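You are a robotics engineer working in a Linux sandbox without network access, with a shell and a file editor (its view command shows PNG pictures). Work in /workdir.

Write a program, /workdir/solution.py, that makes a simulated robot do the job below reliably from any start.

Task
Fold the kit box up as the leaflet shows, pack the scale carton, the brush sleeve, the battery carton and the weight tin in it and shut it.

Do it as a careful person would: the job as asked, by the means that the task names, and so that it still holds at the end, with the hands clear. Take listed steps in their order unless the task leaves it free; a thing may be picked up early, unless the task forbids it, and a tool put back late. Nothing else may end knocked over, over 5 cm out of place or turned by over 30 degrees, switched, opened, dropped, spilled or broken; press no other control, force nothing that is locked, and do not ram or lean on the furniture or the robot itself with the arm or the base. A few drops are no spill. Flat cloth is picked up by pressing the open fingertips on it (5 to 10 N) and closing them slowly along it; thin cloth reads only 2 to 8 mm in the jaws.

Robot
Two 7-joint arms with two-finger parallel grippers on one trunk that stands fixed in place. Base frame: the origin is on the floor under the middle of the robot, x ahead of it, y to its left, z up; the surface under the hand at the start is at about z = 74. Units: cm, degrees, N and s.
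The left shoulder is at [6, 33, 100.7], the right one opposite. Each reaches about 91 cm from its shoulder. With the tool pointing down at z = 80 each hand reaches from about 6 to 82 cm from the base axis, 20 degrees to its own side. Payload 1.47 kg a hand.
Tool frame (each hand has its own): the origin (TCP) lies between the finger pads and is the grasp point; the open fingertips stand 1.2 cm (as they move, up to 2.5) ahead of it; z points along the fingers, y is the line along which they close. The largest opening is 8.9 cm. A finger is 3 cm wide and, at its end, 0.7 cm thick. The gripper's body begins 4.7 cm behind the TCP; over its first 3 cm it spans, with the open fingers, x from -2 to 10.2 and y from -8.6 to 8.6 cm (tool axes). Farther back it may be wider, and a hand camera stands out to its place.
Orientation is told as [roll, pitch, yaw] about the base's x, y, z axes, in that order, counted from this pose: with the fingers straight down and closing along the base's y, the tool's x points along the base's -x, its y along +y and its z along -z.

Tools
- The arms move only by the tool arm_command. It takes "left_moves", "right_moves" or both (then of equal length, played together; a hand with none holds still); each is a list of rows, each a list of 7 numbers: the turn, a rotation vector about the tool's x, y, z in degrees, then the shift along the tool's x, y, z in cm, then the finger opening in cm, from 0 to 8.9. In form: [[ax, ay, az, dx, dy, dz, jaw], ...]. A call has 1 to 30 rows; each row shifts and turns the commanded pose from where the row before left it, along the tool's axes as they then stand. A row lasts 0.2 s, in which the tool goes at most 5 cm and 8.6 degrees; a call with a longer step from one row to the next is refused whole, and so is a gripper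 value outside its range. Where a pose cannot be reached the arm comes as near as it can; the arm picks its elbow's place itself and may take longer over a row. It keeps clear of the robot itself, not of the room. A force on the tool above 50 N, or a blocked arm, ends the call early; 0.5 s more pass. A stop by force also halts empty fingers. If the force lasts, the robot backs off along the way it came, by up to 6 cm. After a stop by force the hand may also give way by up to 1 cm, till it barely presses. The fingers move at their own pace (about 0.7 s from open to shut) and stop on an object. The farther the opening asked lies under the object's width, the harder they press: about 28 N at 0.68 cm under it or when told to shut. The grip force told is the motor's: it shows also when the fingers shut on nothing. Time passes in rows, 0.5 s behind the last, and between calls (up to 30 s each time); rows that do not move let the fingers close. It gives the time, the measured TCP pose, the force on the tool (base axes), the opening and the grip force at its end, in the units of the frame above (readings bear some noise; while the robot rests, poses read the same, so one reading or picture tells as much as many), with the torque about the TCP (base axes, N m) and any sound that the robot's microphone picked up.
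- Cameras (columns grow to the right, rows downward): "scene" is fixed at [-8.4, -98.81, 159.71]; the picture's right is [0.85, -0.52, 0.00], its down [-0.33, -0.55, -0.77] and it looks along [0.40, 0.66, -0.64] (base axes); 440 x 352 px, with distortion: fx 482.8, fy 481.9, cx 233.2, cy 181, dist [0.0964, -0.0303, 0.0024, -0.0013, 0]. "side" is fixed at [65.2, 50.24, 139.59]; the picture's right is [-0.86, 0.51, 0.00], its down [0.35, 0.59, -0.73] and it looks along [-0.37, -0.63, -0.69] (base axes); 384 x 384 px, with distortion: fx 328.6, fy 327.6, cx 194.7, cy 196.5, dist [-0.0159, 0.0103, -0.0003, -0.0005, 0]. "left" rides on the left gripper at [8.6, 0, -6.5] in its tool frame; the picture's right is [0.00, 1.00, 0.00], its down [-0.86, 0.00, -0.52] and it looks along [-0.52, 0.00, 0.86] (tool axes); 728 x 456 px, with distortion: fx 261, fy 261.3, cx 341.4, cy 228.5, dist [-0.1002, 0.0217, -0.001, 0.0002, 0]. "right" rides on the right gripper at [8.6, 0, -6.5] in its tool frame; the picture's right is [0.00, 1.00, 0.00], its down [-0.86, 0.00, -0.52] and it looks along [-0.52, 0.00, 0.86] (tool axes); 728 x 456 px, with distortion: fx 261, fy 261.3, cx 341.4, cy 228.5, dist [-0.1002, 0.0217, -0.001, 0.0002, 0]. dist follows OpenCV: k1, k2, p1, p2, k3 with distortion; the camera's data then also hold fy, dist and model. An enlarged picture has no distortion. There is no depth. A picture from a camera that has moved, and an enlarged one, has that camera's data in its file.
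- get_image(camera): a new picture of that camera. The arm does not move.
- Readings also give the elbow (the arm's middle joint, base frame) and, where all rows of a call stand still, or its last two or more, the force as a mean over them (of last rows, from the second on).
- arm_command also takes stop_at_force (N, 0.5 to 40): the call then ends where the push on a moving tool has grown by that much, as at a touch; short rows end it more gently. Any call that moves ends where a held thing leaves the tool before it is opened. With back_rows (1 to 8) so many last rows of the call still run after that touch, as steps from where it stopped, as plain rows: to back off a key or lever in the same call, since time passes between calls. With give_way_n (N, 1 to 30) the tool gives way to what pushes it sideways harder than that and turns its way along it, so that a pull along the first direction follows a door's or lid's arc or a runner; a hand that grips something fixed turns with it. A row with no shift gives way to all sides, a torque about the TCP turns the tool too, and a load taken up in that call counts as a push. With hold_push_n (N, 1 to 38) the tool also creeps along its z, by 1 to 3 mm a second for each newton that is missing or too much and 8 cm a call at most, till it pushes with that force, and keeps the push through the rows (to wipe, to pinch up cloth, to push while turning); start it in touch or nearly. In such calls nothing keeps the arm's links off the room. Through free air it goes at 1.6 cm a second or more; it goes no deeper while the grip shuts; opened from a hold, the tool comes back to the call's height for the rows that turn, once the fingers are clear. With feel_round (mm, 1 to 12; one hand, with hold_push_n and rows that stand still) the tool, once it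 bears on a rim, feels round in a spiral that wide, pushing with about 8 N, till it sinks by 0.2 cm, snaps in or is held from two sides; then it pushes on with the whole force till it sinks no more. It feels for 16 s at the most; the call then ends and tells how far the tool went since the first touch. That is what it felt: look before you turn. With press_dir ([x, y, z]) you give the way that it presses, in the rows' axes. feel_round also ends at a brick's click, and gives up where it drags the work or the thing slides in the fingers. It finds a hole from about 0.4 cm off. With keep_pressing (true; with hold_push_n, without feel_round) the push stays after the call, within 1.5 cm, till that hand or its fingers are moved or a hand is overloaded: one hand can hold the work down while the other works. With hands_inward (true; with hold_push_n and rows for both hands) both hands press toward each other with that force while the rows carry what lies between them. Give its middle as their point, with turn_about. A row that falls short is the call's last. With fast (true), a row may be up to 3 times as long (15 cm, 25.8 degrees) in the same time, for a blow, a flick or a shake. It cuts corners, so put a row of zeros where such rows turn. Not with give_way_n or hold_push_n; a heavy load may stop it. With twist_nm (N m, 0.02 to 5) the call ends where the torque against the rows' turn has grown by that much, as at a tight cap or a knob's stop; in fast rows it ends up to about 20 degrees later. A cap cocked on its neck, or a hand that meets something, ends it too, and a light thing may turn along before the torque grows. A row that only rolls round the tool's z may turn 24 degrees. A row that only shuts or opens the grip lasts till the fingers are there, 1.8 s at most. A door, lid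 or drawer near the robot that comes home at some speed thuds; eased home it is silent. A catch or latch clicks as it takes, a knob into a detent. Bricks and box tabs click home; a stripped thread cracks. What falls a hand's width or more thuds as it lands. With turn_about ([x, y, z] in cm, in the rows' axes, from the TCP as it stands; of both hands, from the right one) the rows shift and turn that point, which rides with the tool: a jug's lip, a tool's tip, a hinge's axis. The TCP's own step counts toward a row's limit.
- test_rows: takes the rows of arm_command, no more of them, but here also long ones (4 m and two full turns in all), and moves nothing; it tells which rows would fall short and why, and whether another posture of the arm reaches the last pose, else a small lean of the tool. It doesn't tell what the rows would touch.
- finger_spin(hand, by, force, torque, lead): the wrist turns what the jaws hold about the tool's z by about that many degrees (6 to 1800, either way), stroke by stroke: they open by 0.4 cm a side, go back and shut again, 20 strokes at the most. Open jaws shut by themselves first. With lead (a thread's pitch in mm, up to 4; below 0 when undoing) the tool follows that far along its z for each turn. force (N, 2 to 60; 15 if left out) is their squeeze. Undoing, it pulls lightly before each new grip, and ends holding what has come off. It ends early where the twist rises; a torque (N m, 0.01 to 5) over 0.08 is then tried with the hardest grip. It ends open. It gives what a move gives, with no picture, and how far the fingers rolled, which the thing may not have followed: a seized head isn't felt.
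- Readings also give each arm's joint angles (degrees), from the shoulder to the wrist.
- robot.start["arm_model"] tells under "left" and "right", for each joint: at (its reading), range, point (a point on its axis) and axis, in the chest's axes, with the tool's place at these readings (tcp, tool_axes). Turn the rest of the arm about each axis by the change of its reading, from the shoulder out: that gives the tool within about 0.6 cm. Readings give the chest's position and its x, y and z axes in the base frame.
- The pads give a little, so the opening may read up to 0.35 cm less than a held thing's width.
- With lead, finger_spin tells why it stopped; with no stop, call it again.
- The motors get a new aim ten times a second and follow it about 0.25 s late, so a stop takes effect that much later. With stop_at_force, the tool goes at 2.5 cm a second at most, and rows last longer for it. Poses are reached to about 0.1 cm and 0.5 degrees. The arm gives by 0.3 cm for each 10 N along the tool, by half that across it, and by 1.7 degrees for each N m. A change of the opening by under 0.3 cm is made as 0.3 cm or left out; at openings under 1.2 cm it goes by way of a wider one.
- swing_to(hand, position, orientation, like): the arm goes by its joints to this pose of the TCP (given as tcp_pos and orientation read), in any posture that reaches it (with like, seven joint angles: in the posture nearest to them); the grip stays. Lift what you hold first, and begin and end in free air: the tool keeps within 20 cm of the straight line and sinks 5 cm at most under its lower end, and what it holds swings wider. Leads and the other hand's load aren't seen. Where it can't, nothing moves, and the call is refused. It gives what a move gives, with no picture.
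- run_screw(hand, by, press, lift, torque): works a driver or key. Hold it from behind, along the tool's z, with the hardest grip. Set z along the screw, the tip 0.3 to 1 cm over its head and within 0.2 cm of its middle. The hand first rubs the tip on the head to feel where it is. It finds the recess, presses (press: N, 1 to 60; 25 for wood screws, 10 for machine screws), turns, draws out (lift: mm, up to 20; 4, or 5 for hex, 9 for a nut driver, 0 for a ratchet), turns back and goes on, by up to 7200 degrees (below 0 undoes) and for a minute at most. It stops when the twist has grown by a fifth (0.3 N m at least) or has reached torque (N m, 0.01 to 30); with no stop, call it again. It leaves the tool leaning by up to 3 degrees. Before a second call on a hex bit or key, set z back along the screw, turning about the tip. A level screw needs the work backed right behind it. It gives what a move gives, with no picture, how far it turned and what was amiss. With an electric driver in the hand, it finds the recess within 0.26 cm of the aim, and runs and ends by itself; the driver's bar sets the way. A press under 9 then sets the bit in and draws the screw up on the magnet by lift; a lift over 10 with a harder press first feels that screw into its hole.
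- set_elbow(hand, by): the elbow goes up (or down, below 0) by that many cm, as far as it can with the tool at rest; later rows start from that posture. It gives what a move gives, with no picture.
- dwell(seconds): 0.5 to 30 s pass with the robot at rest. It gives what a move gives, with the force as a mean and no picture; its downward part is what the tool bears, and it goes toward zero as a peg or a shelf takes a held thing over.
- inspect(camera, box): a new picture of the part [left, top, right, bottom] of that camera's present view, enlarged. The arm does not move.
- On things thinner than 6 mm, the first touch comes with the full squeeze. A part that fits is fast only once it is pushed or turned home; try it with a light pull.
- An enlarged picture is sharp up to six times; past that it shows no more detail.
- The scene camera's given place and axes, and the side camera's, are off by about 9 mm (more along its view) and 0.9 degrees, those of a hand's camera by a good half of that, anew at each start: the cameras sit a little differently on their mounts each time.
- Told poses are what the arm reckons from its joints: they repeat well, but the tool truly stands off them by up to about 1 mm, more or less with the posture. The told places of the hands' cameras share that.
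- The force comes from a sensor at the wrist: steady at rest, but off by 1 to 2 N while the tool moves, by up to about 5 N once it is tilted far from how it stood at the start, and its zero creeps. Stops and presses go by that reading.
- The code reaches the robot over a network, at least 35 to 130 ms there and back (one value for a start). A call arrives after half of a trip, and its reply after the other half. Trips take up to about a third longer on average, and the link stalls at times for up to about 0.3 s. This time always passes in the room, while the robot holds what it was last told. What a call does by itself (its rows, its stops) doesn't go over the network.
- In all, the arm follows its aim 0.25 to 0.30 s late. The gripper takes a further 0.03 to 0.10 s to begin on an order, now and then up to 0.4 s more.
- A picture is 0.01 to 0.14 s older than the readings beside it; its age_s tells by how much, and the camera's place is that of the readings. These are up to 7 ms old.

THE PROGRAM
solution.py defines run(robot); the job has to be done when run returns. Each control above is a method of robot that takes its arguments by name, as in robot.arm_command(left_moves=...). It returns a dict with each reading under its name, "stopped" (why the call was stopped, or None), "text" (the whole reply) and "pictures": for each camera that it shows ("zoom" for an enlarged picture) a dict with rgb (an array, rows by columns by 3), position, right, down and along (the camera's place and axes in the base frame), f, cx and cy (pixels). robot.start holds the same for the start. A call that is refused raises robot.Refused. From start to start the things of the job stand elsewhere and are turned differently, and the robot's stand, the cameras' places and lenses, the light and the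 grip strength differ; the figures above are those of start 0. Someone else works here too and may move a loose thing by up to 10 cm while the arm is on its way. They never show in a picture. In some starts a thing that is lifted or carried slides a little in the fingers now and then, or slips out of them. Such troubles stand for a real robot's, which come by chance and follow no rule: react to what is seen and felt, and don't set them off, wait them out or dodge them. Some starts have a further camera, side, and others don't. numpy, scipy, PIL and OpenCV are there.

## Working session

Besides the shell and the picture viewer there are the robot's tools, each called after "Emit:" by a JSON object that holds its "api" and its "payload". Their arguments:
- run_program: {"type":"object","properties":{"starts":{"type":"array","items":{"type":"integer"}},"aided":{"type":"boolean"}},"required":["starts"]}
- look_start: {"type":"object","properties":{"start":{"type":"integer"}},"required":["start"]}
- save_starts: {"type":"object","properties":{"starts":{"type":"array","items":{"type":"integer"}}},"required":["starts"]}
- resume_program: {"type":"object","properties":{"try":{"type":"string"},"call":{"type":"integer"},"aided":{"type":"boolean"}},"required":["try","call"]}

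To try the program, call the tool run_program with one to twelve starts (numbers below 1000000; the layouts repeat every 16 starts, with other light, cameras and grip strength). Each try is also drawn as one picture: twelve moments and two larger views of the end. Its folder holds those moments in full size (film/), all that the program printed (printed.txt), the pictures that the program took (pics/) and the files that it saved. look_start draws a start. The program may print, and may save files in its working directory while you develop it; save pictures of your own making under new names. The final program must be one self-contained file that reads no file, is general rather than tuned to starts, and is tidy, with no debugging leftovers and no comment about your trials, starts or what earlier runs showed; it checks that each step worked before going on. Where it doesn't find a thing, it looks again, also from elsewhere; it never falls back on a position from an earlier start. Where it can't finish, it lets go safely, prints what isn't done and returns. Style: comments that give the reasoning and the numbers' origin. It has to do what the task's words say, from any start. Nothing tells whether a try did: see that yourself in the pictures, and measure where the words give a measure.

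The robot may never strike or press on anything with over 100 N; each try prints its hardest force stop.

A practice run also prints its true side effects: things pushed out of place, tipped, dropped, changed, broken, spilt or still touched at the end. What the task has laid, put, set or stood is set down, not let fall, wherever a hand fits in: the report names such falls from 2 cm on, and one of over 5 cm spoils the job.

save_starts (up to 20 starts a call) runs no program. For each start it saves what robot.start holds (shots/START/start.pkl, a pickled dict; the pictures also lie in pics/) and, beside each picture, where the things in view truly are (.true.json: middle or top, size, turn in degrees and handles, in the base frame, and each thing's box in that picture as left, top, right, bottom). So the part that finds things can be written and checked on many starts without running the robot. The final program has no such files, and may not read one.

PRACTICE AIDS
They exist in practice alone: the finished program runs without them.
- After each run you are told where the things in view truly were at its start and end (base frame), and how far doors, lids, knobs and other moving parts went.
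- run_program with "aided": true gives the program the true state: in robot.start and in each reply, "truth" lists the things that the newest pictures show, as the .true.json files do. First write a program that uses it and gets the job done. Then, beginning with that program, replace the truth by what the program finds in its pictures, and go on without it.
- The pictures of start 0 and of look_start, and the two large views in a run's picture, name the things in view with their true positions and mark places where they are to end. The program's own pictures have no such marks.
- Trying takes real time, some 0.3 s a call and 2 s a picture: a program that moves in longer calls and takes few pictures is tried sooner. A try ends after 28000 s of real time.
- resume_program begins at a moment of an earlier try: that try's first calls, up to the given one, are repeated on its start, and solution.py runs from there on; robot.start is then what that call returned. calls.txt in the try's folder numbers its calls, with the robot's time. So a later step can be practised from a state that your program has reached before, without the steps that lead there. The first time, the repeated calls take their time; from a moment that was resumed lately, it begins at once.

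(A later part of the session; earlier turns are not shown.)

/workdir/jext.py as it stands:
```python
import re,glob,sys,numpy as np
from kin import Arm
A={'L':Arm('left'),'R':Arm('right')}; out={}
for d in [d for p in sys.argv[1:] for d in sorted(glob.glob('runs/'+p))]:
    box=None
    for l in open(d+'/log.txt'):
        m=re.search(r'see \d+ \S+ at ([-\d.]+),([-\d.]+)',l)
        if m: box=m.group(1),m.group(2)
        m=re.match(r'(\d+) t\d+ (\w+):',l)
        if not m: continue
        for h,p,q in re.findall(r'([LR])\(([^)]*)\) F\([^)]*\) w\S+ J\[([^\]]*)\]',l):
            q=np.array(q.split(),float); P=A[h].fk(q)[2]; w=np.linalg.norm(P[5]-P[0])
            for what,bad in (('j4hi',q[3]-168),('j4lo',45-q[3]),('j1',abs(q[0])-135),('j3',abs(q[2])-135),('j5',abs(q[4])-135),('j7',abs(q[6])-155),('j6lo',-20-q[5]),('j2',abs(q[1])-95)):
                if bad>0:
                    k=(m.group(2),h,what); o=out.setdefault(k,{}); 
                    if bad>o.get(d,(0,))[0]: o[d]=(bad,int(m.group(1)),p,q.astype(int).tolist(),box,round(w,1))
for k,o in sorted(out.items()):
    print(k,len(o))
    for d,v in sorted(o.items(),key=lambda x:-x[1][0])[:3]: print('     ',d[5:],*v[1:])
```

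```bash
cd /workdir; cp -r src src_085; python3 jext.py '085*'; for r in runs/085*; do echo $r; grep -E "STOP|gap|JUMP|LOST" $r/log.txt | grep -v -E "set_down.*touch" | cut -c1-170; done
```

```text
('crease_inner_wall', 'L', 'j4lo') 1
      085_start238 241 -0.1 7.7 8.9 [84, 74, -49, 43, 5, 93, 46] ('44.4', '-24.6') 63.9
('look', 'L', 'j1') 3
      085_start232 286 -0.6 9.5 32.1 [146, 22, -119, 111, 19, 81, 24] ('41.0', '-13.4') 46.8
      085_start240 296 -1.5 9.5 32.0 [142, 23, -115, 109, 21, 82, 25] ('41.6', '-13.9') 47.5
      085_start246 314 -1.8 9.4 32.0 [136, 35, -122, 115, 29, 86, 6] ('40.4', '-8.0') 45.2
('look', 'L', 'j4lo') 1
      085_start238 50 0.2 1.0 22.0 [49, 54, 19, 39, -15, 89, 59] ('44.2', '-24.7') 64.2
('look', 'L', 'j7') 1
      085_start238 192 -6.1 7.9 17.9 [32, 29, 31, 90, -16, 65, 156] ('44.3', '-24.5') 54.2
('pick', 'L', 'j4hi') 1
      085_start246 592 -13.3 20.0 4.0 [-1, -23, 37, 173, 29, 29, 98] ('41.5', '2.0') 17.5
('press_tabs_home', 'R', 'j4hi') 4
      085_start240 287 -8.7 2.6 12.7 [6, -38, 53, 172, 16, 14, 130] ('41.6', '-13.9') 18.0
      085_start232 267 -4.0 -3.9 16.0 [-6, -46, 52, 170, 42, 21, 96] ('41.0', '-13.4') 19.1
      085_start238 270 -8.4 2.8 13.1 [-8, -41, 45, 170, 35, 26, 95] ('44.5', '-24.6') 19.1
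('push_over', 'R', 'j4hi') 5
      085_start229 327 -15.5 -22.3 2.7 [-14, -24, 26, 179, 26, 26, 77] ('43.6', '-9.9') 14.4
      085_start232 337 -15.5 -22.4 2.6 [3, -24, 23, 179, 23, 24, 91] ('40.9', '-3.4') 14.4
      085_start238 90 -16.9 -3.0 2.7 [4, -21, 14, 178, 14, 23, 96] ('44.7', '-24.9') 14.9
('set_down', 'L', 'j7') 2
      085_start232 489 -3.8 -0.3 3.3 [14, 24, 36, 126, -24, 36, 158] ('40.6', '-2.7') 40.6
      085_start240 499 -3.8 -0.1 3.2 [18, 26, 32, 122, -23, 37, 158] ('42.0', '-4.1') 42.3
('stroke', 'R', 'j4hi') 5
      085_start232 313 -12.4 -22.4 3.0 [4, -21, 21, 179, 20, 16, 94] ('40.8', '-3.4') 14.4
      085_start229 303 -12.5 -22.4 2.9 [-13, -20, 25, 178, 28, 16, 76] ('43.5', '-9.9') 14.9
      085_start238 66 -13.9 -3.0 3.0 [6, -18, 12, 178, 7, 14, 102] ('44.4', '-25.0') 14.9
('survey', 'L', 'j7') 3
      085_start240 3 40.0 29.1 106.0 [34, -29, -21, 127, -10, 81, -163] None 40.1
      085_start229 3 39.9 28.3 106.0 [34, -29, -20, 127, -10, 80, -162] None 40.1
      085_start238 3 40.0 18.7 106.1 [25, -22, -2, 123, -1, 78, -156] None 41.9
('survey', 'R', 'j7') 1
      085_start246 1 40.0 -40.9 106.0 [64, -52, -50, 123, -37, 95, -156] None 41.9
('sweep_ear', 'L', 'j7') 5
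      085_start229 196 -13.7 11.6 3.1 [42, 20, 19, 130, -31, 30, 176] ('43.4', '-20.2') 38.8
      085_start232 200 -13.7 11.6 3.1 [57, 10, 4, 144, -24, 24, 175] ('40.9', '-13.4') 32.2
      085_start238 196 -13.8 11.7 3.2 [48, 26, 16, 121, -29, 33, 175] ('44.3', '-24.5') 42.7
('sweep_ear', 'R', 'j4hi') 4
      085_start229 157 -13.8 -11.3 3.5 [-2, -22, 18, 177, -39, 24, 142] ('43.7', '-20.5') 15.4
      085_start232 157 -13.8 -11.3 3.4 [3, -24, 37, 176, -17, 27, 140] ('40.9', '-13.8') 16.0
      085_start240 168 -13.8 -11.3 3.5 [-1, -23, 37, 176, -19, 25, 138] ('41.8', '-14.2') 16.0
('view_from', 'L', 'j7') 1
      085_start238 28 38.2 -26.0 84.9 [54, 48, 13, 66, -10, 67, 156] None 60.4
runs/085_start229
  gap -3
runs/085_start232
256 t561 roll_front_wall:1198  L(3.5 6.7 6.3) F(1 0 1) w3.76 J[79 36 -46 110 62 58 -3] STOP row 19 (left hand): the held thing left the tool
  gap 0
runs/085_start238
  gap 0
runs/085_start240
  gap 1
runs/085_start246
284 t577 roll_front_wall:1198  L(3.5 6.7 6.2) F(2 -0 1) w3.83 J[85 37 -58 116 66 63 -12] STOP row 19 (left hand): the held thing left the tool
  gap -1
```

View /workdir/runs/085_start246/film.png

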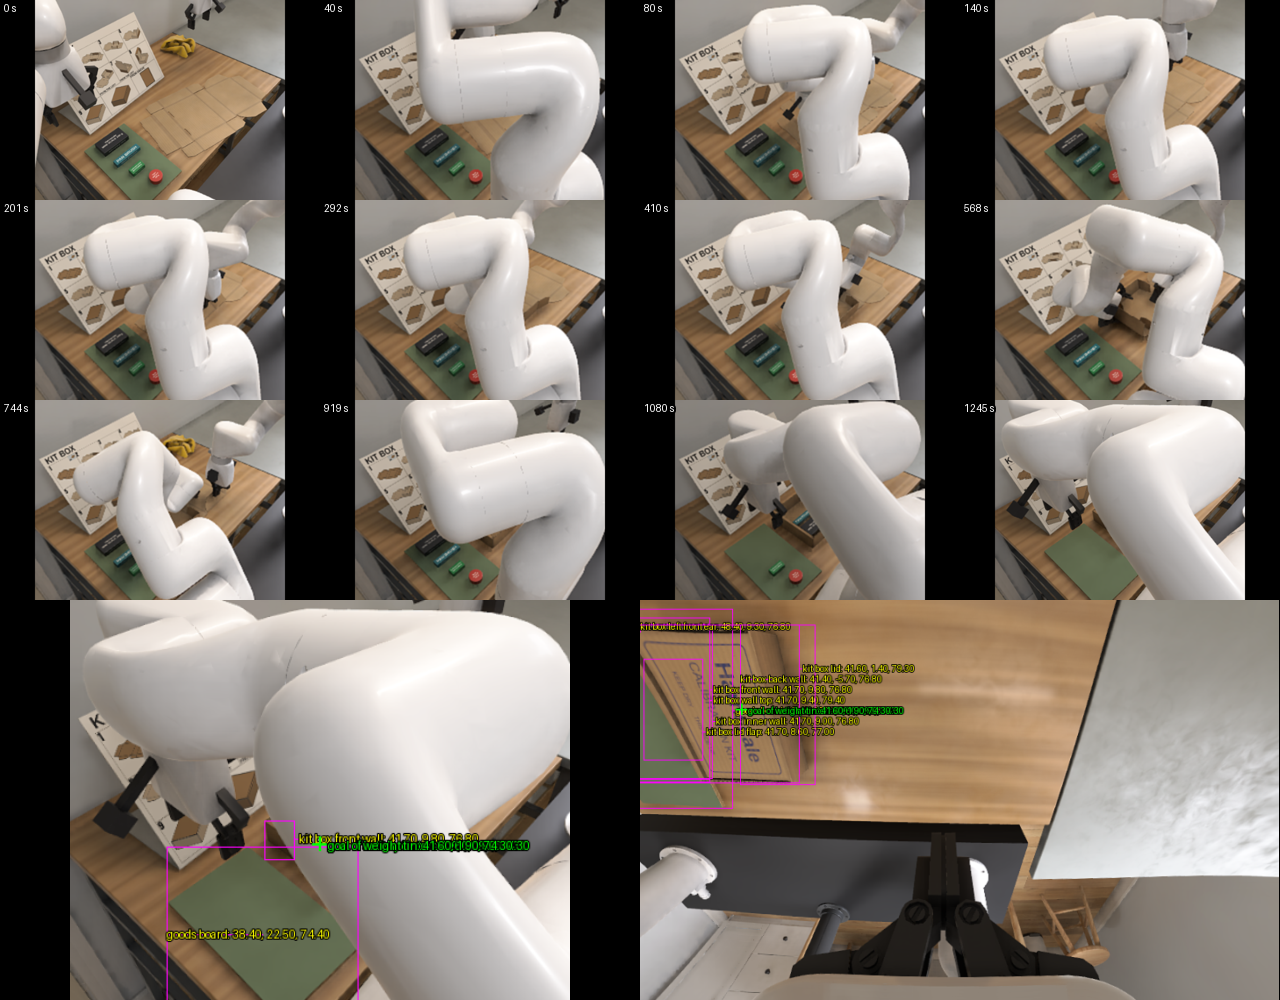

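```bash
cd /workdir && ls && wc -l src/*.py && diff -r src src_085 && echo same; cat mk2.sh
```

```text
__pycache__
clear.py
cols.npy
dev.py
ed.py
exp
goals.pkl
jext.py
jreach.py
jsim.py
jsum.py
kin.py
last.sh
lay.py
lg.py
lib.py
mk.sh
mk2.sh
mkres.py
mock.py
mont.py
off.py
pics
rep.py
runs
shots
show.py
solution.py
src
src_059
src_060
src_067
src_074
src_079
src_085
src_foot.py
start0
t10.py
t11.py
t12.py
t13.py
t14.py
t15.py
t16.py
t17.py
t18.py
t19.py
t2.py
t20.py
t21.py
t22.py
t23.py
t24.py
t25.py
t26.py
t3.py
t4.py
t5.py
t6.py
t7.py
t8.py
t9.py
t_flat.py
v
vis.py
  102 src/a_geom.py
  206 src/b_robot.py
   74 src/c_box.py
  245 src/d1_view.py
  129 src/d2_things.py
  111 src/d3_eyes.py
  541 src/e_steps.py
  152 src/f_pack.py
 1560 total
same
#!/bin/sh
cd /workdir; cat src/*.py dev.py "$@" > solution.py; python3 -m py_compile solution.py
```

```bash
cd /workdir && cat src/a_geom.py src/b_robot.py
```

```text
"""Fold the kit box, pack the four goods and shut it.

One hand pins the blank while the other lifts a panel by friction and pushes it well past square,
since card springs back. The hands' cameras find the box before each step and check it afterwards.

Units are cm, degrees and N. Most poses are given in the box's frame: its origin is on the table
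under the middle of the box's floor, v points to the front wall (the robot's left once the blank
lies straight) and u to the far side wall (away from the robot).
"""
import re
from functools import partial

import cv2
import numpy as np
from scipy.ndimage import gaussian_filter1d
from scipy.optimize import least_squares, minimize
from scipy.spatial import ConvexHull
from scipy.spatial.transform import Rotation
from scipy.special import expit, softmax

TABLE = 74.0    # the table top's height
CARD = 0.3      # the card's thickness
U, V, UP = np.eye(3)


class Failed(Exception):
    """A step did not work and cannot be put right."""


# ---------------------------------------------------------------------------------- geometry

def vec(*a):
    return np.array(a, float)


def norm(v):
    return np.linalg.norm(v, axis=-1)


def unit(v):
    return v / np.maximum(norm(v), 1e-9)[..., None]


def sin(a):
    return np.sin(np.radians(a))


def cos(a):
    return np.cos(np.radians(a))


def rot(axis, degrees):
    return Rotation.from_rotvec(unit(axis) * np.radians(degrees)).as_matrix()


def heading(v):
    return np.degrees(np.arctan2(v[1], v[0]))


def rising(e, angle):
    """The level direction e, raised by an angle."""
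    return e * cos(angle) + UP * sin(angle)


def sweep(start, end, step):
    """Evenly spaced values from start to end, both included."""
    return np.linspace(start, end, int(np.ceil(abs(end - start) / step)) + 1)


def tool(camera, lean_to=U, lean=0.0):
    """Tool axes: fingers down, camera on the given side, then the wrist leant toward lean_to."""
    return rot(np.cross(UP, lean_to), lean) @ np.stack([camera, np.cross(-UP, camera), -UP], 1)


def tip_ahead(jaw):
    """How far the fingertips stand ahead of the TCP. They swing on links 5.5 long, from 1.2 when
    open to 2.5 when shut."""
    return np.sqrt(5.5 ** 2 - (jaw / 2 - 0.9) ** 2) - 2.99


def tip_points(jaw, fingers=(-1, 1)):
    """Fingertips in tool axes: pads 3.2 x 0.6 with round corners, and a bar behind each."""
    z = tip_ahead(jaw)
    pads = [(s * (1.2 + 0.4 * sin(a)), f * (jaw / 2 + t), z - 0.4 + 0.4 * cos(a))
            for f in fingers for s in (-1, 1) for t in (0, 0.6) for a in (0, 22, 45, 68, 90)]
    return np.array(pads + [(s * 0.8, f * (jaw / 2 + 1.3), z - 0.8)
                            for f in fingers for s in (-1, 1)])


def foremost(points, direction, softness=0.12):
    """Where a set of points first meets a plane that it moves toward; smooth as it turns."""
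    depth = points @ direction
    weight = np.exp((depth - depth.max()) / softness)
    middle = weight @ points / weight.sum()
    return middle + direction * (depth.max() - middle @ direction)


def touching(point, normal, axes):
    """The pose in which the shut fingertips touch a surface at this point."""
    return point - foremost(tip_points(0) @ axes.T, -normal), axes, 0.0


# -------------------------------------------------------------------------------------- arms

class Link:
    """The robot, its latest readings and its two hands."""

    def __init__(self, robot):
        self.robot, self.reading, self.heard = robot, robot.start, ''
        self.left, self.right = Hand(self, 'left', 1), Hand(self, 'right', -1)

    def call(self, control, **arguments):
        try:
            reply = getattr(self.robot, control)(**arguments)
        except self.robot.Refused as error:
            raise Failed(f'the robot refuses a call: {error}') from error
        if 'left_tcp_pos' in reply:
            self.reading = reply
        self.heard += str(reply.get('heard') or '')
        return reply

    def dwell(self, seconds):
        self.call('dwell', seconds=seconds)

    def play(self, paths, step=4.0, may_stop=False, resumes=2, **options):
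        """Take hands through their lists of (position, axes, opening); tell what stopped them.
        Rows stay under the robot's limits of 5 cm and 8.6 degrees, and go out 30 at a time."""
        for hand in (self.left, self.right):
            if hand.pinning and hand not in paths and hand.force[2] < hand.pinning / 2:
                hand.pin(hand.pinning)      # an overload has ended its push
        poses = {hand: [(*hand.aim, hand.jaw)] for hand in paths}
        for goals in zip(*paths.values()):
            legs = [(poses[hand], *poses[hand][-1], *goal) for hand, goal in zip(paths, goals)]
            turns = [Rotation.from_matrix(r0.T @ r1).as_rotvec() for _, _, r0, _, _, r1, _ in legs]
            longest = max(norm(p1 - p0) for _, p0, _, _, p1, _, _ in legs)
            count = max(1, int(np.ceil(max(longest / step, np.degrees(norm(turns).max()) / 8) - 1e-6)))
            for (out, p0, r0, j0, p1, _, j1), turn in zip(legs, turns):
                out += [(p0 + (p1 - p0) * t, r0 @ Rotation.from_rotvec(turn * t).as_matrix(),
                         j0 if j1 is None else j1) for t in np.arange(1, count + 1) / count]
        done, total = 0, len(next(iter(poses.values()))) - 1
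        while done < total:
            end = min(done + 30, total)
            moves = {hand.name + '_moves': [
                [*map(float, Rotation.from_matrix(r0.T @ r1).as_rotvec(degrees=True)),
                 *map(float, r0.T @ (p1 - p0)), float(jaw)]
                for (p0, r0, _), (p1, r1, jaw) in zip(poses[hand][done:end], poses[hand][done + 1:])]
                for hand in paths}
            reply = self.call('arm_command', **moves, **options)
            stopped = reply['stopped']
            short = [key for key in reply if 'out of reach' in key]
            for hand in paths:
                hand.aim, hand.jaw = poses[hand][end][:2], poses[hand][end][2]
                if stopped or short or 'hold_push_n' in options:
                    hand.aim = hand.pose
            if short:
                raise Failed(short[0])
            if stopped:
                # Card that slips off the empty fingers reads as a lost load, and a jolt may overload
                # the hand that pins the box. Neither says that the way is blocked: go on.
                row = re.search(r'row (\d+)', stopped)
                jolt = not any(hand.name + ' hand' in stopped for hand in paths)
                if resumes and row and (jolt or 'left the tool' in stopped and not may_stop):
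                    rest = {hand: poses[hand][done + int(row.group(1)):] for hand in paths}
                    return self.play(rest, step, may_stop, resumes - 1, **options)
                if may_stop or 'stop_at_force' in options:
                    return stopped
                raise Failed(stopped)
            done = end
        return None


class Hand:
    def __init__(self, link, name, side):
        self.link, self.name, self.side = link, name, side
        self.shoulder = vec(6, 33 * side, 100.7)
        self.aim, self.jaw = self.pose, float(np.clip(self.width, 0, 8.9))
        self.mount = np.zeros(6)    # the camera's error: shift and turn in its own axes
        self.cast = np.zeros(3, np.float32)     # its colour cast, as logarithms
        self.pinning = 0    # the force with which it is to keep the box pinned

    @property
    def pose(self):
        reading = self.link.reading
        turn = Rotation.from_euler('xyz', reading[self.name + '_orientation'], degrees=True)
        return vec(*reading[self.name + '_tcp_pos']), turn.as_matrix() @ tool(-U)

    @property
    def force(self):
        return vec(*self.link.reading[self.name + '_force'])

    @property
    def width(self):
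        return self.link.reading[self.name + '_grip_width']

    @property
    def holding(self):
        """The fingers go on to the opening asked unless something is between them."""
        return self.width > self.jaw + 0.12

    @property
    def twisted(self):
        """From move to move the elbow drifts aside. Much beyond 60 degrees of twist the upper arm
        flips over, and so may the wrist; both then work close to a joint's end."""
        joints = self.link.reading[self.name + '_joint angles']
        return abs(joints[2]) > 60 or joints[5] < 0

    def follow(self, path, **options):
        return self.link.play({self: path}, **options)

    def move(self, position, axes=None, jaw=None, **options):
        return self.follow([(position, self.aim[1] if axes is None else axes, jaw)], **options)

    def shift(self, by, **options):
        return self.move(self.aim[0] + by, **options)

    def grip(self, jaw):
        self.move(self.aim[0], jaw=jaw, may_stop=True)

    def pinch_card(self):
        """Shut the fingers; tell whether they hold one layer of card."""
        self.grip(0.0)
        if CARD / 2 < self.width < 2 * CARD:
            return True
        self.grip(4.0)
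        return False

    def pushing(self, force, direction=-UP):
        """The options for a call that keeps up a push along a direction of the base frame."""
        return dict(hold_push_n=force, press_dir=[float(x) for x in self.aim[1].T @ direction])

    def press(self, force, rows, **options):
        """Press down where the hand stands."""
        return self.follow([(*self.aim, None)] * rows, **self.pushing(force), **options)

    def press_true(self, force, sideways=0, **options):
        """A leaning arm yields askew and drags what it presses. Give way to that, at about 20 N
        a cm, until only this sideways push is left."""
        position = self.aim[0] + (self.force * vec(1, 1, 0) + sideways) / 20
        self.follow([(position, self.aim[1], None)] * 4, **self.pushing(force), **options)

    def pin(self, force):
        """Press down, and keep pressing while the other hand works."""
        self.press(force, 10, keep_pressing=True)
        self.press_true(force, keep_pressing=True)
        self.pinning = force

    def come_off(self, by):
        """Leave a contact. A push leaves the robot's aim off the tool, so take it up anew."""
        self.pinning = 0
        self.shift(by, may_stop=True)
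        self.aim = self.pose

    def withdraw(self):
        """Let go, back out of whatever the hand was doing, and up over everything on the table."""
        if self.holding:
            self.grip(min(self.width + 2, 8.9))
        try:
            self.come_off(self.aim[1][:, 2] * -3)
            self.come_off(UP * max(TABLE + 22 - self.aim[0][2], 0))
        except Failed:
            self.home()

    def travel(self, position, axes, jaw=None):
        """A move through free air. The last joint ends where the camera points at the shoulder,
        so the hand rolls the other way round."""
        def split(p, r):
            axis = np.cross(-UP, r[:, 2])
            lean = unit(axis) * np.arctan2(norm(axis), -r[2, 2])
            stop = heading(self.shoulder - p) % 360
            return lean, stop + (heading(Rotation.from_rotvec(-lean).apply(r[:, 0])) - stop) % 360

        start = self.aim[0]
        (lean0, roll0), (lean1, roll1) = split(*self.aim), split(position, axes)
        turn = abs(roll1 - roll0) + np.degrees(norm(lean1 - lean0))
        path = [(start + (position - start) * t,
                 Rotation.from_rotvec(lean0 + (lean1 - lean0) * t).as_matrix()
                 @ tool(rot(UP, roll0 + (roll1 - roll0) * t) @ U), jaw)
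                for t in sweep(0, 1, 1 / max(1, norm(position - start) / 3.5, turn / 7.9))[1:]]
        self.follow(path)
        self.aim = self.pose    # small errors add up from call to call: free air shows them
        self.move(position, axes)

    def hover(self, position, axes):
        """Travel with the empty hand, and arrive in a posture from which to work."""
        try:
            self.travel(position, axes)
            if not self.twisted:
                return
        except Failed:
            pass    # a joint at its end
        self.home()
        self.travel(position, axes)

    def swing(self, position, axes, like):
        orientation = Rotation.from_matrix(axes @ tool(-U).T).as_euler('xyz', degrees=True)
        self.link.call('swing_to', hand=self.name, position=position.tolist(),
                       orientation=orientation.tolist(), like=like)
        self.aim = self.pose

    def home(self):
        """Take up the plain posture, elbow over the shoulder, from which all later moves start."""
        try:
            self.move(vec(40, self.aim[0][1] + 8 * self.side, 106), jaw=8.9)    # off the other arm
        except Failed:
            pass    # a joint at its end: the swing frees it
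        # These joint angles lie far from the joints' ends and let the hand roll equally both ways.
        self.swing(vec(40, 33 * self.side, 104), tool(U), [0, -25, 0, 128, 0, 77, 0])
```

```bash
cd /workdir && cat src/c_box.py src/d1_view.py
```

```text
# ----------------------------------------------------------------------------- the box's model

def mirrored(*half):
    return [*half, *[(-u, v) for u, v in reversed(half)]]


# Each panel of the flat blank, measured from pictures: what it hangs on, and its outline, whose
# last and first corner are the ends of its crease.
PANELS = {
    'floor': (None, mirrored((9.65, -7.65), (9.65, 7.65))),
    'front wall': ('floor', mirrored((9.75, 7.65), (9.75, 12.98))),
    'wall top': ('front wall', mirrored((9.6, 12.98), (9.6, 13.67))),
    'inner wall': ('wall top', mirrored((9.3, 13.67), (9.05, 18.87))),
    'back wall': ('floor', mirrored((9.75, -7.63), (9.75, -12.93))),
    'lid': ('back wall', mirrored((9.15, -12.93), (9.15, -27.2))),
    'flap': ('lid', mirrored((8.5, -27.2), (7.4, -31.7))),
}
SIDES = {'near': -1, 'far': 1}
for where, s in SIDES.items():
    PANELS[where + ' side'] = 'floor', [(s * 9.65, -7.33), (s * 15, -7.33), (s * 15, 7.33), (s * 9.65, 7.33)]
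    PANELS[where + ' wing'] = 'lid', [(s * u, v) for u, v in (
        (9.15, -13.4), (11.3, -14.9), (12.75, -16.5), (13.5, -18.5), (13.5, -24.8), (9.15, -26.5))]
    for end, t in (('front', 1), ('back', -1)):
        PANELS[f'{where} {end} ear'] = where + ' side', [(s * u, t * v) for u, v in (
            (9.9, 7.33), (9.9, 13.25), (13.85, 13.25), (14.85, 11.3), (14.85, 7.33))]


def crease_of(name):
    """A point of a panel's crease, the direction in which the panel leaves it, and its length."""
    outline = np.array([(*corner, CARD / 2) for corner in PANELS[name][1]])
    middle, along = (outline[0] + outline[-1]) / 2, unit(outline[0] - outline[-1])
    out = np.cross(along, UP)
    out *= np.sign(out @ (outline.mean(0) - middle))
    return middle, out, ((outline - middle) @ out).max()


CREASES = {name: crease_of(name) for name in PANELS if name != 'floor'}
HINGE, OUT, LENGTH = ({name: crease[k] for name, crease in CREASES.items()} for k in range(3))
FLOOR = vec(9.65, 7.65)     # half the floor's size along u and v


class Box:
    """Where the box stands (x, y, yaw) and how far each of its creases is folded."""

    def __init__(self, pose):
        self.pose = vec(*pose)
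        self.angles = dict.fromkeys(CREASES, 0.0)

    @property
    def axes(self):
        return rot(UP, self.pose[2])

    def at(self, *point):
        point = point[0] if len(point) == 1 else vec(*point)
        return vec(*self.pose[:2], TABLE) + point @ self.axes.T

    def local(self, point):
        return (point - self.at(0, 0, 0)) @ self.axes

    def put(self, position, axes, jaw=None):
        return self.at(position), self.axes @ axes, jaw

    def path(self, poses):
        return [self.put(*pose) for pose in poses]

    def folded(self, name, changed):
        """The turn and shift that take a panel from the flat blank to where it stands."""
        if name == 'floor':
            return np.eye(3), np.zeros(3)
        turn, shift = self.folded(PANELS[name][0], changed)
        own = rot(np.cross(OUT[name], UP), changed.get(name, self.angles[name]))
        return turn @ own, shift + turn @ (HINGE[name] - own @ HINGE[name])


# ---------------------------------------------------------------------------------- pictures

def hand_spheres(jaw):
    """A gripper as balls (x, y, z, radius) in tool axes: fingers, knuckles, body, then camera."""
    balls = [(x, jaw / 2 + 0.6, tip_ahead(jaw) - z, 0.95) for x in (-1, 0, 1) for z in (0.6, 1.6, 2.6, 3.6)]
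    balls += [(0, jaw / 2 + 1.7, -1.8, 1.7), (0, 3.3 + 0.3 * jaw, -3.7, 2.4),
              (0, 2.5, -7, 3.4), (0, 2, -12, 4.2)]
    return np.array(balls + [(x, -y, z, r) for x, y, z, r in balls]
                    + [(0, 0, -17, 5), (0, 0, -23, 5.5), (-4.5, 0, -10, 2.7), (9.4, 0, -8.2, 2.6)])


class View:
    """One picture of a hand's camera, with the hands that may hide something in it."""
    OFFSETS = np.arange(-60, 61) * 0.05     # cm across a line at which its surroundings are read

    def __init__(self, picture, hand):
        self.picture, self.hand, self.rgb = picture, hand, picture['rgb']
        # Logarithms make contrasts independent of the light.
        self.log = np.log(self.rgb.astype(np.float32) + 10) - hand.cast
        self.grey = self.log.mean(2)
        balls = []
        for each in (hand.link.left, hand.link.right):
            own = hand_spheres(each.width)[:-1 if each is hand else None]
            balls.append(np.c_[each.pose[0] + own[:, :3] @ each.pose[1].T, own[:, 3]])
        self.balls = np.vstack(balls)
        self.correct(hand.mount)

    def correct(self, mount):
        axes = np.array([self.picture[key] for key in ('right', 'down', 'along')]).T
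        self.eye = vec(*self.picture['position']) + axes @ mount[:3]
        self.axes = axes @ Rotation.from_rotvec(mount[3:], degrees=True).as_matrix()

    def project(self, points):
        lens, d = self.picture, (points - self.eye) @ self.axes
        x, y = (d[..., i] / np.maximum(d[..., 2], 1e-3) for i in (0, 1))
        k1, k2, p1, p2, k3 = lens.get('dist', [0] * 5)
        r2 = np.minimum(x * x + y * y, 9)
        gain = 1 + r2 * (k1 + r2 * (k2 + r2 * k3))
        return np.stack([lens['f'] * (x * gain + 2 * p1 * x * y + p2 * (r2 + 2 * x * x)) + lens['cx'],
                         lens.get('fy', lens['f']) * (y * gain + p1 * (r2 + 2 * y * y) + 2 * p2 * x * y)
                         + lens['cy']], -1)

    def sample(self, image, points):
        """An image's values at a 2-D array of points."""
        pixels = self.project(points).astype(np.float32)
        return cv2.remap(image, pixels, None, cv2.INTER_LINEAR, borderMode=cv2.BORDER_REPLICATE)

    def shows(self, points):
        """Which points lie inside the picture and behind no hand."""
        pixels = self.project(points)
        seen = ((pixels > 4) & (pixels < vec(*self.grey.shape[::-1]) - 5)).all(-1)
        way, far = unit(points - self.eye), norm(points - self.eye)
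        for *centre, radius in self.balls:
            along = way @ (centre - self.eye)
            seen &= (along < 0) | (along > far) | (norm(centre - self.eye) ** 2 - along ** 2 > radius ** 2)
        return seen

    def evidence(self, points, runs, dark):
        """For short pieces of line: the direction across each, and how much the picture looks like
        that line (below 1, about 0 by chance) at each offset. Flat creases and slots are dark
        lines; any other edge shows as a change of brightness."""
        across = unit(np.cross(runs, points - self.eye))
        strips = (points[:, None, None] + across[:, None, None] * self.OFFSETS[:, None, None]
                  + runs[:, None, None] * np.linspace(-0.45, 0.45, 8)[:, None])
        profile = self.sample(self.grey, strips.reshape(len(points), -1, 3))
        profile = profile.reshape(len(points), -1, 8).mean(2)
        soft = gaussian_filter1d(profile, 1.6, axis=1)
        line = np.maximum(np.minimum(np.roll(soft, 8, 1), np.roll(soft, -8, 1)) - soft, 0)
        edge = 6 * gaussian_filter1d(np.abs(gaussian_filter1d(profile, 1.0, axis=1, order=1)), 2.5, axis=1)
        # Strengths level off, so that no single hard shadow outweighs many faint lines.
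        strength = np.where(dark[:, None], line / (line + 0.04), edge / (edge + 0.12))
        return across, strength - gaussian_filter1d(strength, 14, axis=1)


# ------------------------------------------------------------------------------ seeing the box

def pieces(start, end):
    """A line cut into pieces of about 2 cm: their middles and their runs."""
    count = max(1, round(norm(end - start) / 2))
    return [(start + (end - start) * (k + 0.5) / count, (end - start) / count) for k in range(count)]


def panel_lines(name):
    """A panel's pieces of line as middles, runs, and kinds: cut edge, crease or slot."""
    corners = [vec(*corner, CARD / 2) for corner in PANELS[name][1]]
    if name == 'floor':
        lines = [(vec(s * 3.45, 7.05, CARD), vec(s * 7, 7.05, CARD), 'slot') for s in (-1, 1)]
    else:
        lines = [(corners[-1], corners[0], 'crease')]
        joints = [HINGE[child] for child in CREASES if PANELS[child][0] == name]
        lines += [(a, b, 'cut') for a, b in zip(corners, corners[1:]) if norm(b - a) > 1
                  and not any(norm((a + b) / 2 - joint) < 0.5 for joint in joints)]
    return [np.array(column) for column in zip(*[
        (*piece, kind) for a, b, kind in lines for piece in pieces(a, b)])]


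LINES = {name: panel_lines(name) for name in PANELS}


def box_lines(box, view, names=PANELS, changed=None):
    """The pieces of line of these panels that the view should show: middles, runs, and which of
    them are dark lines."""
    eye = box.local(view.eye)
    folded = {name: box.folded(name, changed or {}) for name in PANELS}
    found = []
    for name in names:
        if 'front ear' in name and box.angles['wall top'] > 60:
            continue    # it is inside the double wall
        middles, runs, kinds = LINES[name]
        turn, shift = folded[name]
        middles, dark = middles @ turn.T + shift, kinds == 'slot'
        if name != 'floor':
            # A crease shows at the card's surface: inside the fold or outside, as the eye stands.
            crease = kinds == 'crease'
            faces = np.array([turn[:, 2], folded[PANELS[name][0]][0][:, 2]])
            inside = (faces @ (eye - middles[0]) > 0).all()
            corner = CARD / 2 * faces.sum(0) / max(1 + faces[0] @ faces[1], 0.7)
            middles[crease] += corner if inside else -corner
            dark |= crease & (faces[0] @ faces[1] > cos(15))
        found.append((middles, runs @ turn.T, dark))
    middles, runs, dark = map(np.concatenate, zip(*found))
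    # Leave out what is seen nearly end-on, and what lies over 0.7 behind another panel.
    seen = view.shows(box.at(middles)) & (norm(np.cross(unit(runs), unit(middles - eye))) > 0.35)
    for name, (turn, shift) in folded.items():
        start, end = (eye - shift) @ turn, (middles - shift) @ turn
        rise = end[:, 2] - start[2]
        part = (CARD / 2 - start[2]) / np.where(np.abs(rise) < 1e-6, 1e-6, rise)
        hit = (start + (end - start) * part[:, None])[:, None, :2] - PANELS[name][1]
        sides = np.roll(PANELS[name][1], -1, 0) - PANELS[name][1]
        turning = np.sign(sides[:, 0] * hit[..., 1] - sides[:, 1] * hit[..., 0])
        within = np.abs(turning.sum(1)) == len(sides)
        seen &= ~(within & (part > 0) & ((1 - part) * norm(end - start) > 0.7))
    return box.at(middles[seen]), runs[seen] @ box.axes.T, dark[seen]


def search_blank(view):
    """Find the flat blank anywhere on the table by its creases and slots: (score, pose)."""
    scale = 4       # pixels a cm
    # The lines along u and those along v, on a sheet of 32 x 46 with the floor's middle at (16, 30).
    masks = np.zeros((2, 32 * scale, 46 * scale), np.float32)
    for middles, runs, kinds in LINES.values():
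        for middle, run in zip(middles[kinds != 'cut'], runs[kinds != 'cut']):
            ends = [tuple(int(round(x)) for x in ((middle + k * run)[1::-1] + (30, 16)) * scale)
                    for k in (-0.5, 0.5)]
            cv2.line(masks[int(abs(run[1]) > abs(run[0]))], *ends, 1)
    # The table in front of the robot, seen from straight above and turned to each yaw in turn.
    u, v = np.meshgrid(np.arange(-36, 36, 1 / scale), np.arange(-52, 38, 1 / scale), indexing='ij')
    best = 0, (0, 0, 0)
    for yaw in sweep(-51, 51, 1.5):
        points = Box((43, -16, yaw)).at(np.stack([u, v, np.full_like(u, CARD)], -1))
        grey, score = view.sample(view.grey, points), 0
        for k in (0, 1):
            soft = gaussian_filter1d(gaussian_filter1d(grey, 0.6 * scale, axis=k), 0.15 * scale, axis=1 - k)
            line = np.minimum(np.roll(soft, 2, 1 - k), np.roll(soft, -2, 1 - k)) - soft
            score = score + cv2.matchTemplate(np.clip(line / 0.03, 0, 1), masks[k], cv2.TM_CCORR)
        i, j = np.unravel_index(score.argmax(), score.shape)
        if score[i, j] / masks.sum() > best[0]:
            best = score[i, j] / masks.sum(), (*points[i + 16 * scale, j + 30 * scale, :2], yaw)
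    return best


def calibrate(box, views, hands):
    """Fit the flat blank's pose and the errors of both cameras' mounts to several views. The errors
    turn with the hand while the blank stays, which tells them apart."""
    def apply(x):
        box.pose = x[:3].copy()
        for hand, mount in zip(hands, x[3:].reshape(-1, 6)):
            hand.mount = mount.copy()
        for view in views:
            view.correct(view.hand.mount)

    x = np.r_[box.pose, np.zeros(12)]
    for window in (1.2, 0.6, 0.3):
        apply(x)
        marks = []
        for view in views:
            points, runs, dark = box_lines(box, view)
            points, runs = points[dark], runs[dark]
            across, table = view.evidence(points, runs, dark[dark])
            table[:, np.abs(View.OFFSETS) > window] = 0
            found = view.project(points + across * View.OFFSETS[table.argmax(1), None])
            run = unit(view.project(points + runs / 10) - view.project(points))
            normal = run[:, ::-1] * (1, -1) * norm(points - view.eye)[:, None] / view.picture['f']
            good = table.max(1) > 0.15
            marks.append((box.local(points[good]), found[good], normal[good]))

        def misses(x):
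            apply(x)
            # Lines are found to about 0.06 cm; mounts are off by less than 0.8 cm and degrees.
            return np.concatenate([((view.project(box.at(points)) - found) * normal).sum(1) / 0.06
                                   for view, (points, found, normal) in zip(views, marks)] + [x[3:] / 0.8])

        x = least_squares(misses, x, loss='cauchy', f_scale=1 + 2 * window).x
    apply(x)


def fit_pose(box, view, reach, turn=None):
    """Move the box by up to reach cm to where its lines fit the view best; give the evidence per
    piece of line, a little less where few are seen."""
    points, runs, dark = box_lines(box, view)
    if len(points) < 10:
        return 0.0
    across, table = view.evidence(points, runs, dark)
    arm = points - box.at(0, 0, 0)
    effect = np.c_[across[:, :2], (np.cross(UP, arm) * across).sum(1) * np.radians(1)]
    change = np.zeros(3)
    for span, angle in ((reach, turn or 3 * reach), (0.2, 0.8)):
        steps = np.linspace(-1, 1, 17)
        tries = change + np.stack(np.meshgrid(steps, steps, steps), -1).reshape(-1, 3) * (span, span, angle)
        index = np.rint(tries @ effect.T / 0.05).astype(int).clip(-50, 50) + 60
        scores = table[np.arange(len(points)), index].sum(1) / (len(points) + 10)
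        change = tries[scores.argmax()]
    box.pose = box.pose + change
    return scores.max()


def fit_angle(box, view, name, low, high):
    """Set a crease to the angle at which the panels that hang on it fit the view best."""
    moved = [name]
    for other, (parent, _) in PANELS.items():
        if parent in moved:
            moved.append(other)
    angles, scores = sweep(low, high, 1), []
    for angle in angles:
        points, runs, dark = box_lines(box, view, moved, {name: angle})
        scores.append(view.evidence(points, runs, dark)[1][:, 60].sum() if len(points) else 0)
    box.angles[name] = angles[np.argmax(scores)]
    return max(scores)


def lid_gap(box, view):
    """By how many degrees the lid stands ajar, or 90 if it is wide open. The edges of a shut lid
    are hard to tell from those of the walls, so this goes by the frame that is printed on it."""
    corners = [vec(*corner, 0) for corner in mirrored((8.2, -13.9), (8.2, -26.05))]
    middles, runs = map(np.array, zip(*[piece for a, b in zip(corners, np.roll(corners, 1, 0))
                                        for piece in pieces(a, b)]))
    best = 0.2, 90      # half of what the frame gives where it is in view
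    for gap in range(-4, 50):
        turn, shift = box.folded('lid', {'back wall': 88, 'lid': 92 - gap})
        points = box.at(middles @ turn.T + shift)
        _, table = view.evidence(points, runs @ (box.axes @ turn).T, np.full(len(points), True))
        best = max(best, ((table[:, 60] * view.shows(points)).mean(), gap))
    return best[1]
```

```bash
cd /workdir && cat src/d2_things.py src/d3_eyes.py
```

```text
# ---------------------------------------------------------------------- seeing the other things

# Length, width and height.
SIZES = {'scale carton': (10.0, 5.6, 2.1), 'brush sleeve': (9.6, 2.2, 1.7),
         'battery carton': (4.8, 2.4, 1.7), 'weight tin': (4.2, 4.2, 1.9), 'board': (29.0, 17.0, 0.9)}
# Colours as log(red / green), log(blue / green), read from pictures. The scale carton is dark grey.
COLOURS = {'brush sleeve': vec(-0.45, 0.02), 'battery carton': vec(-0.55, -0.46),
           'weight tin': vec(0.85, -0.14), 'board': vec(-0.08, -0.28), 'card or table': vec(0.27, -0.36)}
CARD_COLOUR = vec(0.17, 0, -0.29)   # its red, green and blue under white light, as logarithms
SEEN = 0.25     # a good scores 0.3 in full glare and 0.7 without; the print on other things, 0.15


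def grid(middle, reach, step):
    """A level square of points."""
    count = int(reach / step)
    x, y = np.meshgrid(*[np.arange(-count, count + 1) * step] * 2, indexing='ij')
    return middle + np.stack([x, y, 0 * x], -1)


def rectangle(length, width):
    """Points round a rectangle, a centimetre apart at most."""
    corners = np.array([(1, 1, 0), (1, -1, 0), (-1, -1, 0), (-1, 1, 0)]) * (length, width, 0) / 2
    return np.array([a + (b - a) * t for a, b in zip(corners, np.roll(corners, 1, 0))
                     for t in sweep(0, 1, 1 / norm(b - a))])


def outline(name, place, yaw):
    """Points round a thing's foot."""
    length, width, _ = SIZES[name]
    if name == 'weight tin':
        return place + np.array([rot(UP, a) @ U for a in range(0, 360, 20)]) * width / 2
    return place + rectangle(length, width) @ rot(UP, yaw).T


def balance(box, views):
    """Learn a camera's colour cast from its views of the blank: plain card has the same colour
    in any light, and the cast is what differs from it."""
    floor = box.at(grid(UP * CARD, 7, 0.5))
    log = np.median([view.sample(view.log, floor) for view in views], axis=(0, 1, 2))
    views[0].hand.cast += log - log[1] - CARD_COLOUR


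def likeness(view, name, points):
    """How much the picture looks like a thing at these points: 1 for its colour, -1 for any other.
    White print and glare may be anything, and so may what is hidden."""
    log = cv2.GaussianBlur(view.sample(view.log, points), (0, 0), 0.7)
    colour = log[..., ::2] - log[..., 1:2]
    misfits, depths = {'grey': norm(colour)}, {}
    for other, typical in COLOURS.items():
        # Shadow deepens a colour, and gloss pales that of the goods.
        palest = 0.2 if other == name != 'board' else 0.7
        depths[other] = np.clip(colour @ typical / (typical @ typical), palest, 1.5)
        misfits[other] = norm(colour - depths[other][..., None] * typical)
    misfits['board'] += np.maximum(log.mean(-1) - 5.1, 0)   # it is matt: bright green is a good in glare
    share = dict(zip(misfits, softmax(-np.array([*misfits.values()]) / 0.04, axis=0)))
    white = share['grey'] * expit((log.mean(-1) - 4.9) / 0.1)
    if name == 'scale carton':
        own, sure = share['grey'] - white, 1
    elif name == 'board':
        own = 1 - share['card or table'] - white
        sure = 1 - share['grey'] - share['weight tin']
    else:
        own, sure = share[name], np.minimum(depths[name] / 0.6, 1)
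    return (own * sure + 0.2 * white - (1 - own - white)) * view.shows(points)


def fit_outline(view, name, start, foot):
    """Refine a thing's (x, y, yaw). The side faces show too, so fit the whole body's outline as the
    camera sees it. The score is how much that has the thing's colour, less how much its rim has."""
    length, width, height = SIZES[name]
    step = width / 12
    points = grid(vec(*start[:2], foot + height), length / 2 + width, step / 2)
    like = likeness(view, name, points)

    def beyond_outline(change):
        x, y, yaw = start + change
        top = outline(name, vec(x, y, foot + height), yaw)
        bottom = view.eye + (top - UP * height - view.eye) * (1 - height / (view.eye[2] - foot))
        planes = np.unique(ConvexHull(np.vstack([top, bottom])[:, :2]).equations.round(3), axis=0)
        return (points[..., :2] @ planes[:, :2].T + planes[:, 2]).max(-1)

    fit = minimize(lambda change: -(like * expit(-4 * beyond_outline(change) / step)).sum(), np.zeros(3),
                   method='Nelder-Mead', bounds=[(-1.2, 1.2), (-1.2, 1.2), (-12, 12)],
                   options=dict(initial_simplex=np.diag([0.4, 0.4, 4, 0])[:, :3], xatol=0.03, fatol=1))
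    beyond = beyond_outline(fit.x) / step
    score = like[beyond < 0].mean() - np.maximum(like, 0)[(beyond > 1.5) & (beyond < 4)].mean()
    return score, *(start + fit.x)


def find_thing(view, name, middle, reach, level):
    """Look for a thing around a point: (score, place of its foot, yaw). level tells the ground's
    height at a point."""
    length, width, height = SIZES[name]
    step, size = width / 12, length / 2 + width
    points = grid(vec(*middle[:2], level(middle) + height * 0.7), reach + size, step)
    like = likeness(view, name, points).astype(np.float32)
    patch, rough = grid(np.zeros(3), size, step), []
    for yaw in range(0, 180, 6):
        beyond = (np.abs(patch @ rot(UP, yaw))[..., :2] - (length / 2, width / 2)).max(-1) / width
        inside, ring = [(mask / mask.sum()).astype(np.float32)
                        for mask in (beyond < 0, (beyond > 0.2) & (beyond < 0.5))]
        score = cv2.filter2D(like, -1, inside) - cv2.filter2D(np.maximum(like, 0), -1, ring)
        score[norm(points[..., :2] - middle[:2]) > reach] = -np.inf
        rough.append((score.max(), *points.reshape(-1, 3)[score.argmax(), :2], yaw))
    # In glare an end face may pass for the whole thing, so also refine the best crosswise match.
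    first = max(rough)
    crosswise = max(match for match in rough if abs(sin(match[3] - first[3])) > sin(45))
    score, x, y, yaw = max(fit_outline(view, name, vec(x, y, yaw), level(vec(x, y, 0)))
                           for _, x, y, yaw in (first, crosswise))
    return score, vec(x, y, level(vec(x, y, 0))), yaw


def find_leaflet(views):
    """The foot of the leaflet's stand, where brown table ends and white paper begins, as
    (contrast, x at y = 0, slope)."""
    x, y = np.meshgrid(np.arange(48, 90, 0.25), np.arange(-35, 15), indexing='ij')
    best = (0, np.inf, 0)
    for slope in sweep(-0.3, 0.3, 0.02):
        points = np.stack([x + slope * y, y, np.full_like(x, TABLE)], -1)
        total = 0
        for view in views:
            log = view.sample(view.log, points)
            step = gaussian_filter1d(log[..., 2] - log[..., 0], 2.5, axis=0, order=1) * 6
            total = total + np.clip(step, -0.3, 0.3) * view.shows(points)
        profile = total.mean(1) / len(views)
        best = max(best, (profile.max(), x[profile.argmax(), 0], slope))
    return best


class Eyes:
    """What the robot knows of the table, and the looks that keep it up to date."""

    def __init__(self, robot):
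        self.link = Link(robot)
        self.left, self.right = self.link.left, self.link.right
        self.box = self.board = self.leaflet = None

    def view(self, hand):
        return View(self.link.call('get_image', camera=hand.name)['pictures'][hand.name], hand)

    def survey(self):
        """Find the blank, the board and the leaflet, and learn how the cameras sit."""
        def view_from(hand, place, camera):
            hand.travel(place + shift, tool(camera))
            return self.view(hand)

        for hand in (self.right, self.left):
            hand.home()
        for shift in (vec(0, 0, 0), vec(-4, -4, 0), vec(3, 4, 0)):
            views = []
            for hand, y in ((self.right, -18), (self.left, -2)):
                outward = V * hand.side
                views += [view_from(hand, vec(42, y, 104) - 6 * outward, -outward),
                          view_from(hand, vec(50, y, 104), U),
                          view_from(hand, vec(42, y, 104) + 6 * outward, outward)]
                if hand is self.right:
                    score, pose = max(search_blank(view) for view in views[1:])
                if score > 0.33:    # chance reaches 0.25
                    # Only views from two heights tell a camera's shift from its tilt.
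                    views.append(view_from(hand, Box(pose).at(0, 4 * hand.side - 4, 11), outward))
                hand.travel(vec(44, 29 * hand.side - 5, 104), tool(outward))
            if score <= 0.33:
                continue
            self.box = Box(pose)
            calibrate(self.box, views, (self.right, self.left))
            balance(self.box, [view for view in views if view.hand is self.left])
            agreeing = sum(fit_pose(Box(self.box.pose), view, 0.2) > 0.15 for view in views)
            contrast, *self.leaflet = find_leaflet(views[::2])
            view = self.view(self.left)
            score, *self.board = find_thing(view, 'board', vec(46, 16, 0), 16, lambda _: TABLE)
            # With the cameras' errors known, the views must all put the blank at the same place.
            if agreeing >= len(views) - 1 and contrast > 0.05 and score > 0.4:
                return
        raise Failed('the blank, the board and the leaflet are not all to be seen')

    def leaflet_foot(self, y):
        """How far ahead the table is free at this y."""
        return self.leaflet[0] + self.leaflet[1] * y

    def board_edge(self, x):
        """How near the board comes to a box that stands at this x."""
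        points = outline('board', *self.board)
        away = np.abs(points[:, 0] - x)
        return points[away < away.min() + 8, 1].min()

    def level(self, point):
        """The height of the ground at a point: the box's floor, the board or the table."""
        place, yaw = self.board
        if (np.abs(self.box.local(point)[:2]) < FLOOR).all():
            return TABLE + CARD
        on_board = (np.abs((point - place) @ rot(UP, yaw))[:2] < vec(*SIZES['board'][:2]) / 2).all()
        return TABLE + on_board * SIZES['board'][2]

    def track(self, view):
        """Bring the box's pose up to date; tell whether the view shows the box. A fit at the old
        place may rest on a few parallel lines, so also try wherever someone may have pushed it."""
        box, start, fits = self.box, self.box.pose.copy(), []
        for shift in grid(np.zeros(3), 10, 2.5).reshape(-1, 3):
            box.pose = start + shift
            fits.append((fit_pose(box, view, 1.5, turn=12), *box.pose))
        box.pose = vec(*max(fits)[1:])
        far = fit_pose(box, view, 1.0) / 1.15, *box.pose    # a new place has to fit clearly better
        box.pose = start
        score, *pose = max(far, (fit_pose(box, view, 1.5), *box.pose))
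        seen = score > 0.08     # chance gives 0.05, the box 0.13 to 0.35
        box.pose = vec(*pose) if seen else start
        return seen

    def look(self, hand, place, camera, scan=None):
        """Find the box from a place over it, and measure creases between two limits each."""
        for shift in (vec(0, 0, 0), vec(0, 0, 6), vec(-4, 4 * hand.side, 8)):
            hand.hover(self.box.at(vec(*place) + shift), self.box.axes @ tool(camera))
            view = self.view(hand)
            if self.track(view):
                for name, limits in (scan or {}).items():
                    fit_angle(self.box, view, name, *limits)
                return view
        raise Failed('the box is not to be seen')

    def find_good(self, name):
        """Look for a good in the box and on and around the board, from other sides if glare hides
        it: (view, place, yaw)."""
        # The last look takes in all the table onto which a good may have been pushed or dropped.
        looks = (vec(0, -1, 22), V, 17), (vec(0, -4, 25), U, 20), (vec(-5, 3, 28), V, 30)
        for shift, camera, reach in looks:
            view = self.look(self.left, shift - 2 * V, camera)
            score, place, yaw = find_thing(view, name, self.box.at(0, 0, 0), 10, self.level)
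            if score < SEEN:
                self.left.home()    # with a good in the hand, the arm has no such way to untwist
                self.left.travel(self.board[0] + shift, tool(camera))
                view = self.view(self.left)
                score, *board = find_thing(view, 'board', self.board[0], 11, lambda _: TABLE)
                if score > 0.5:
                    self.board = board
                score, place, yaw = find_thing(view, name, self.board[0], reach, self.level)
            if score >= SEEN:
                return view, place, yaw
        raise Failed(f'the {name} is not to be seen')
```

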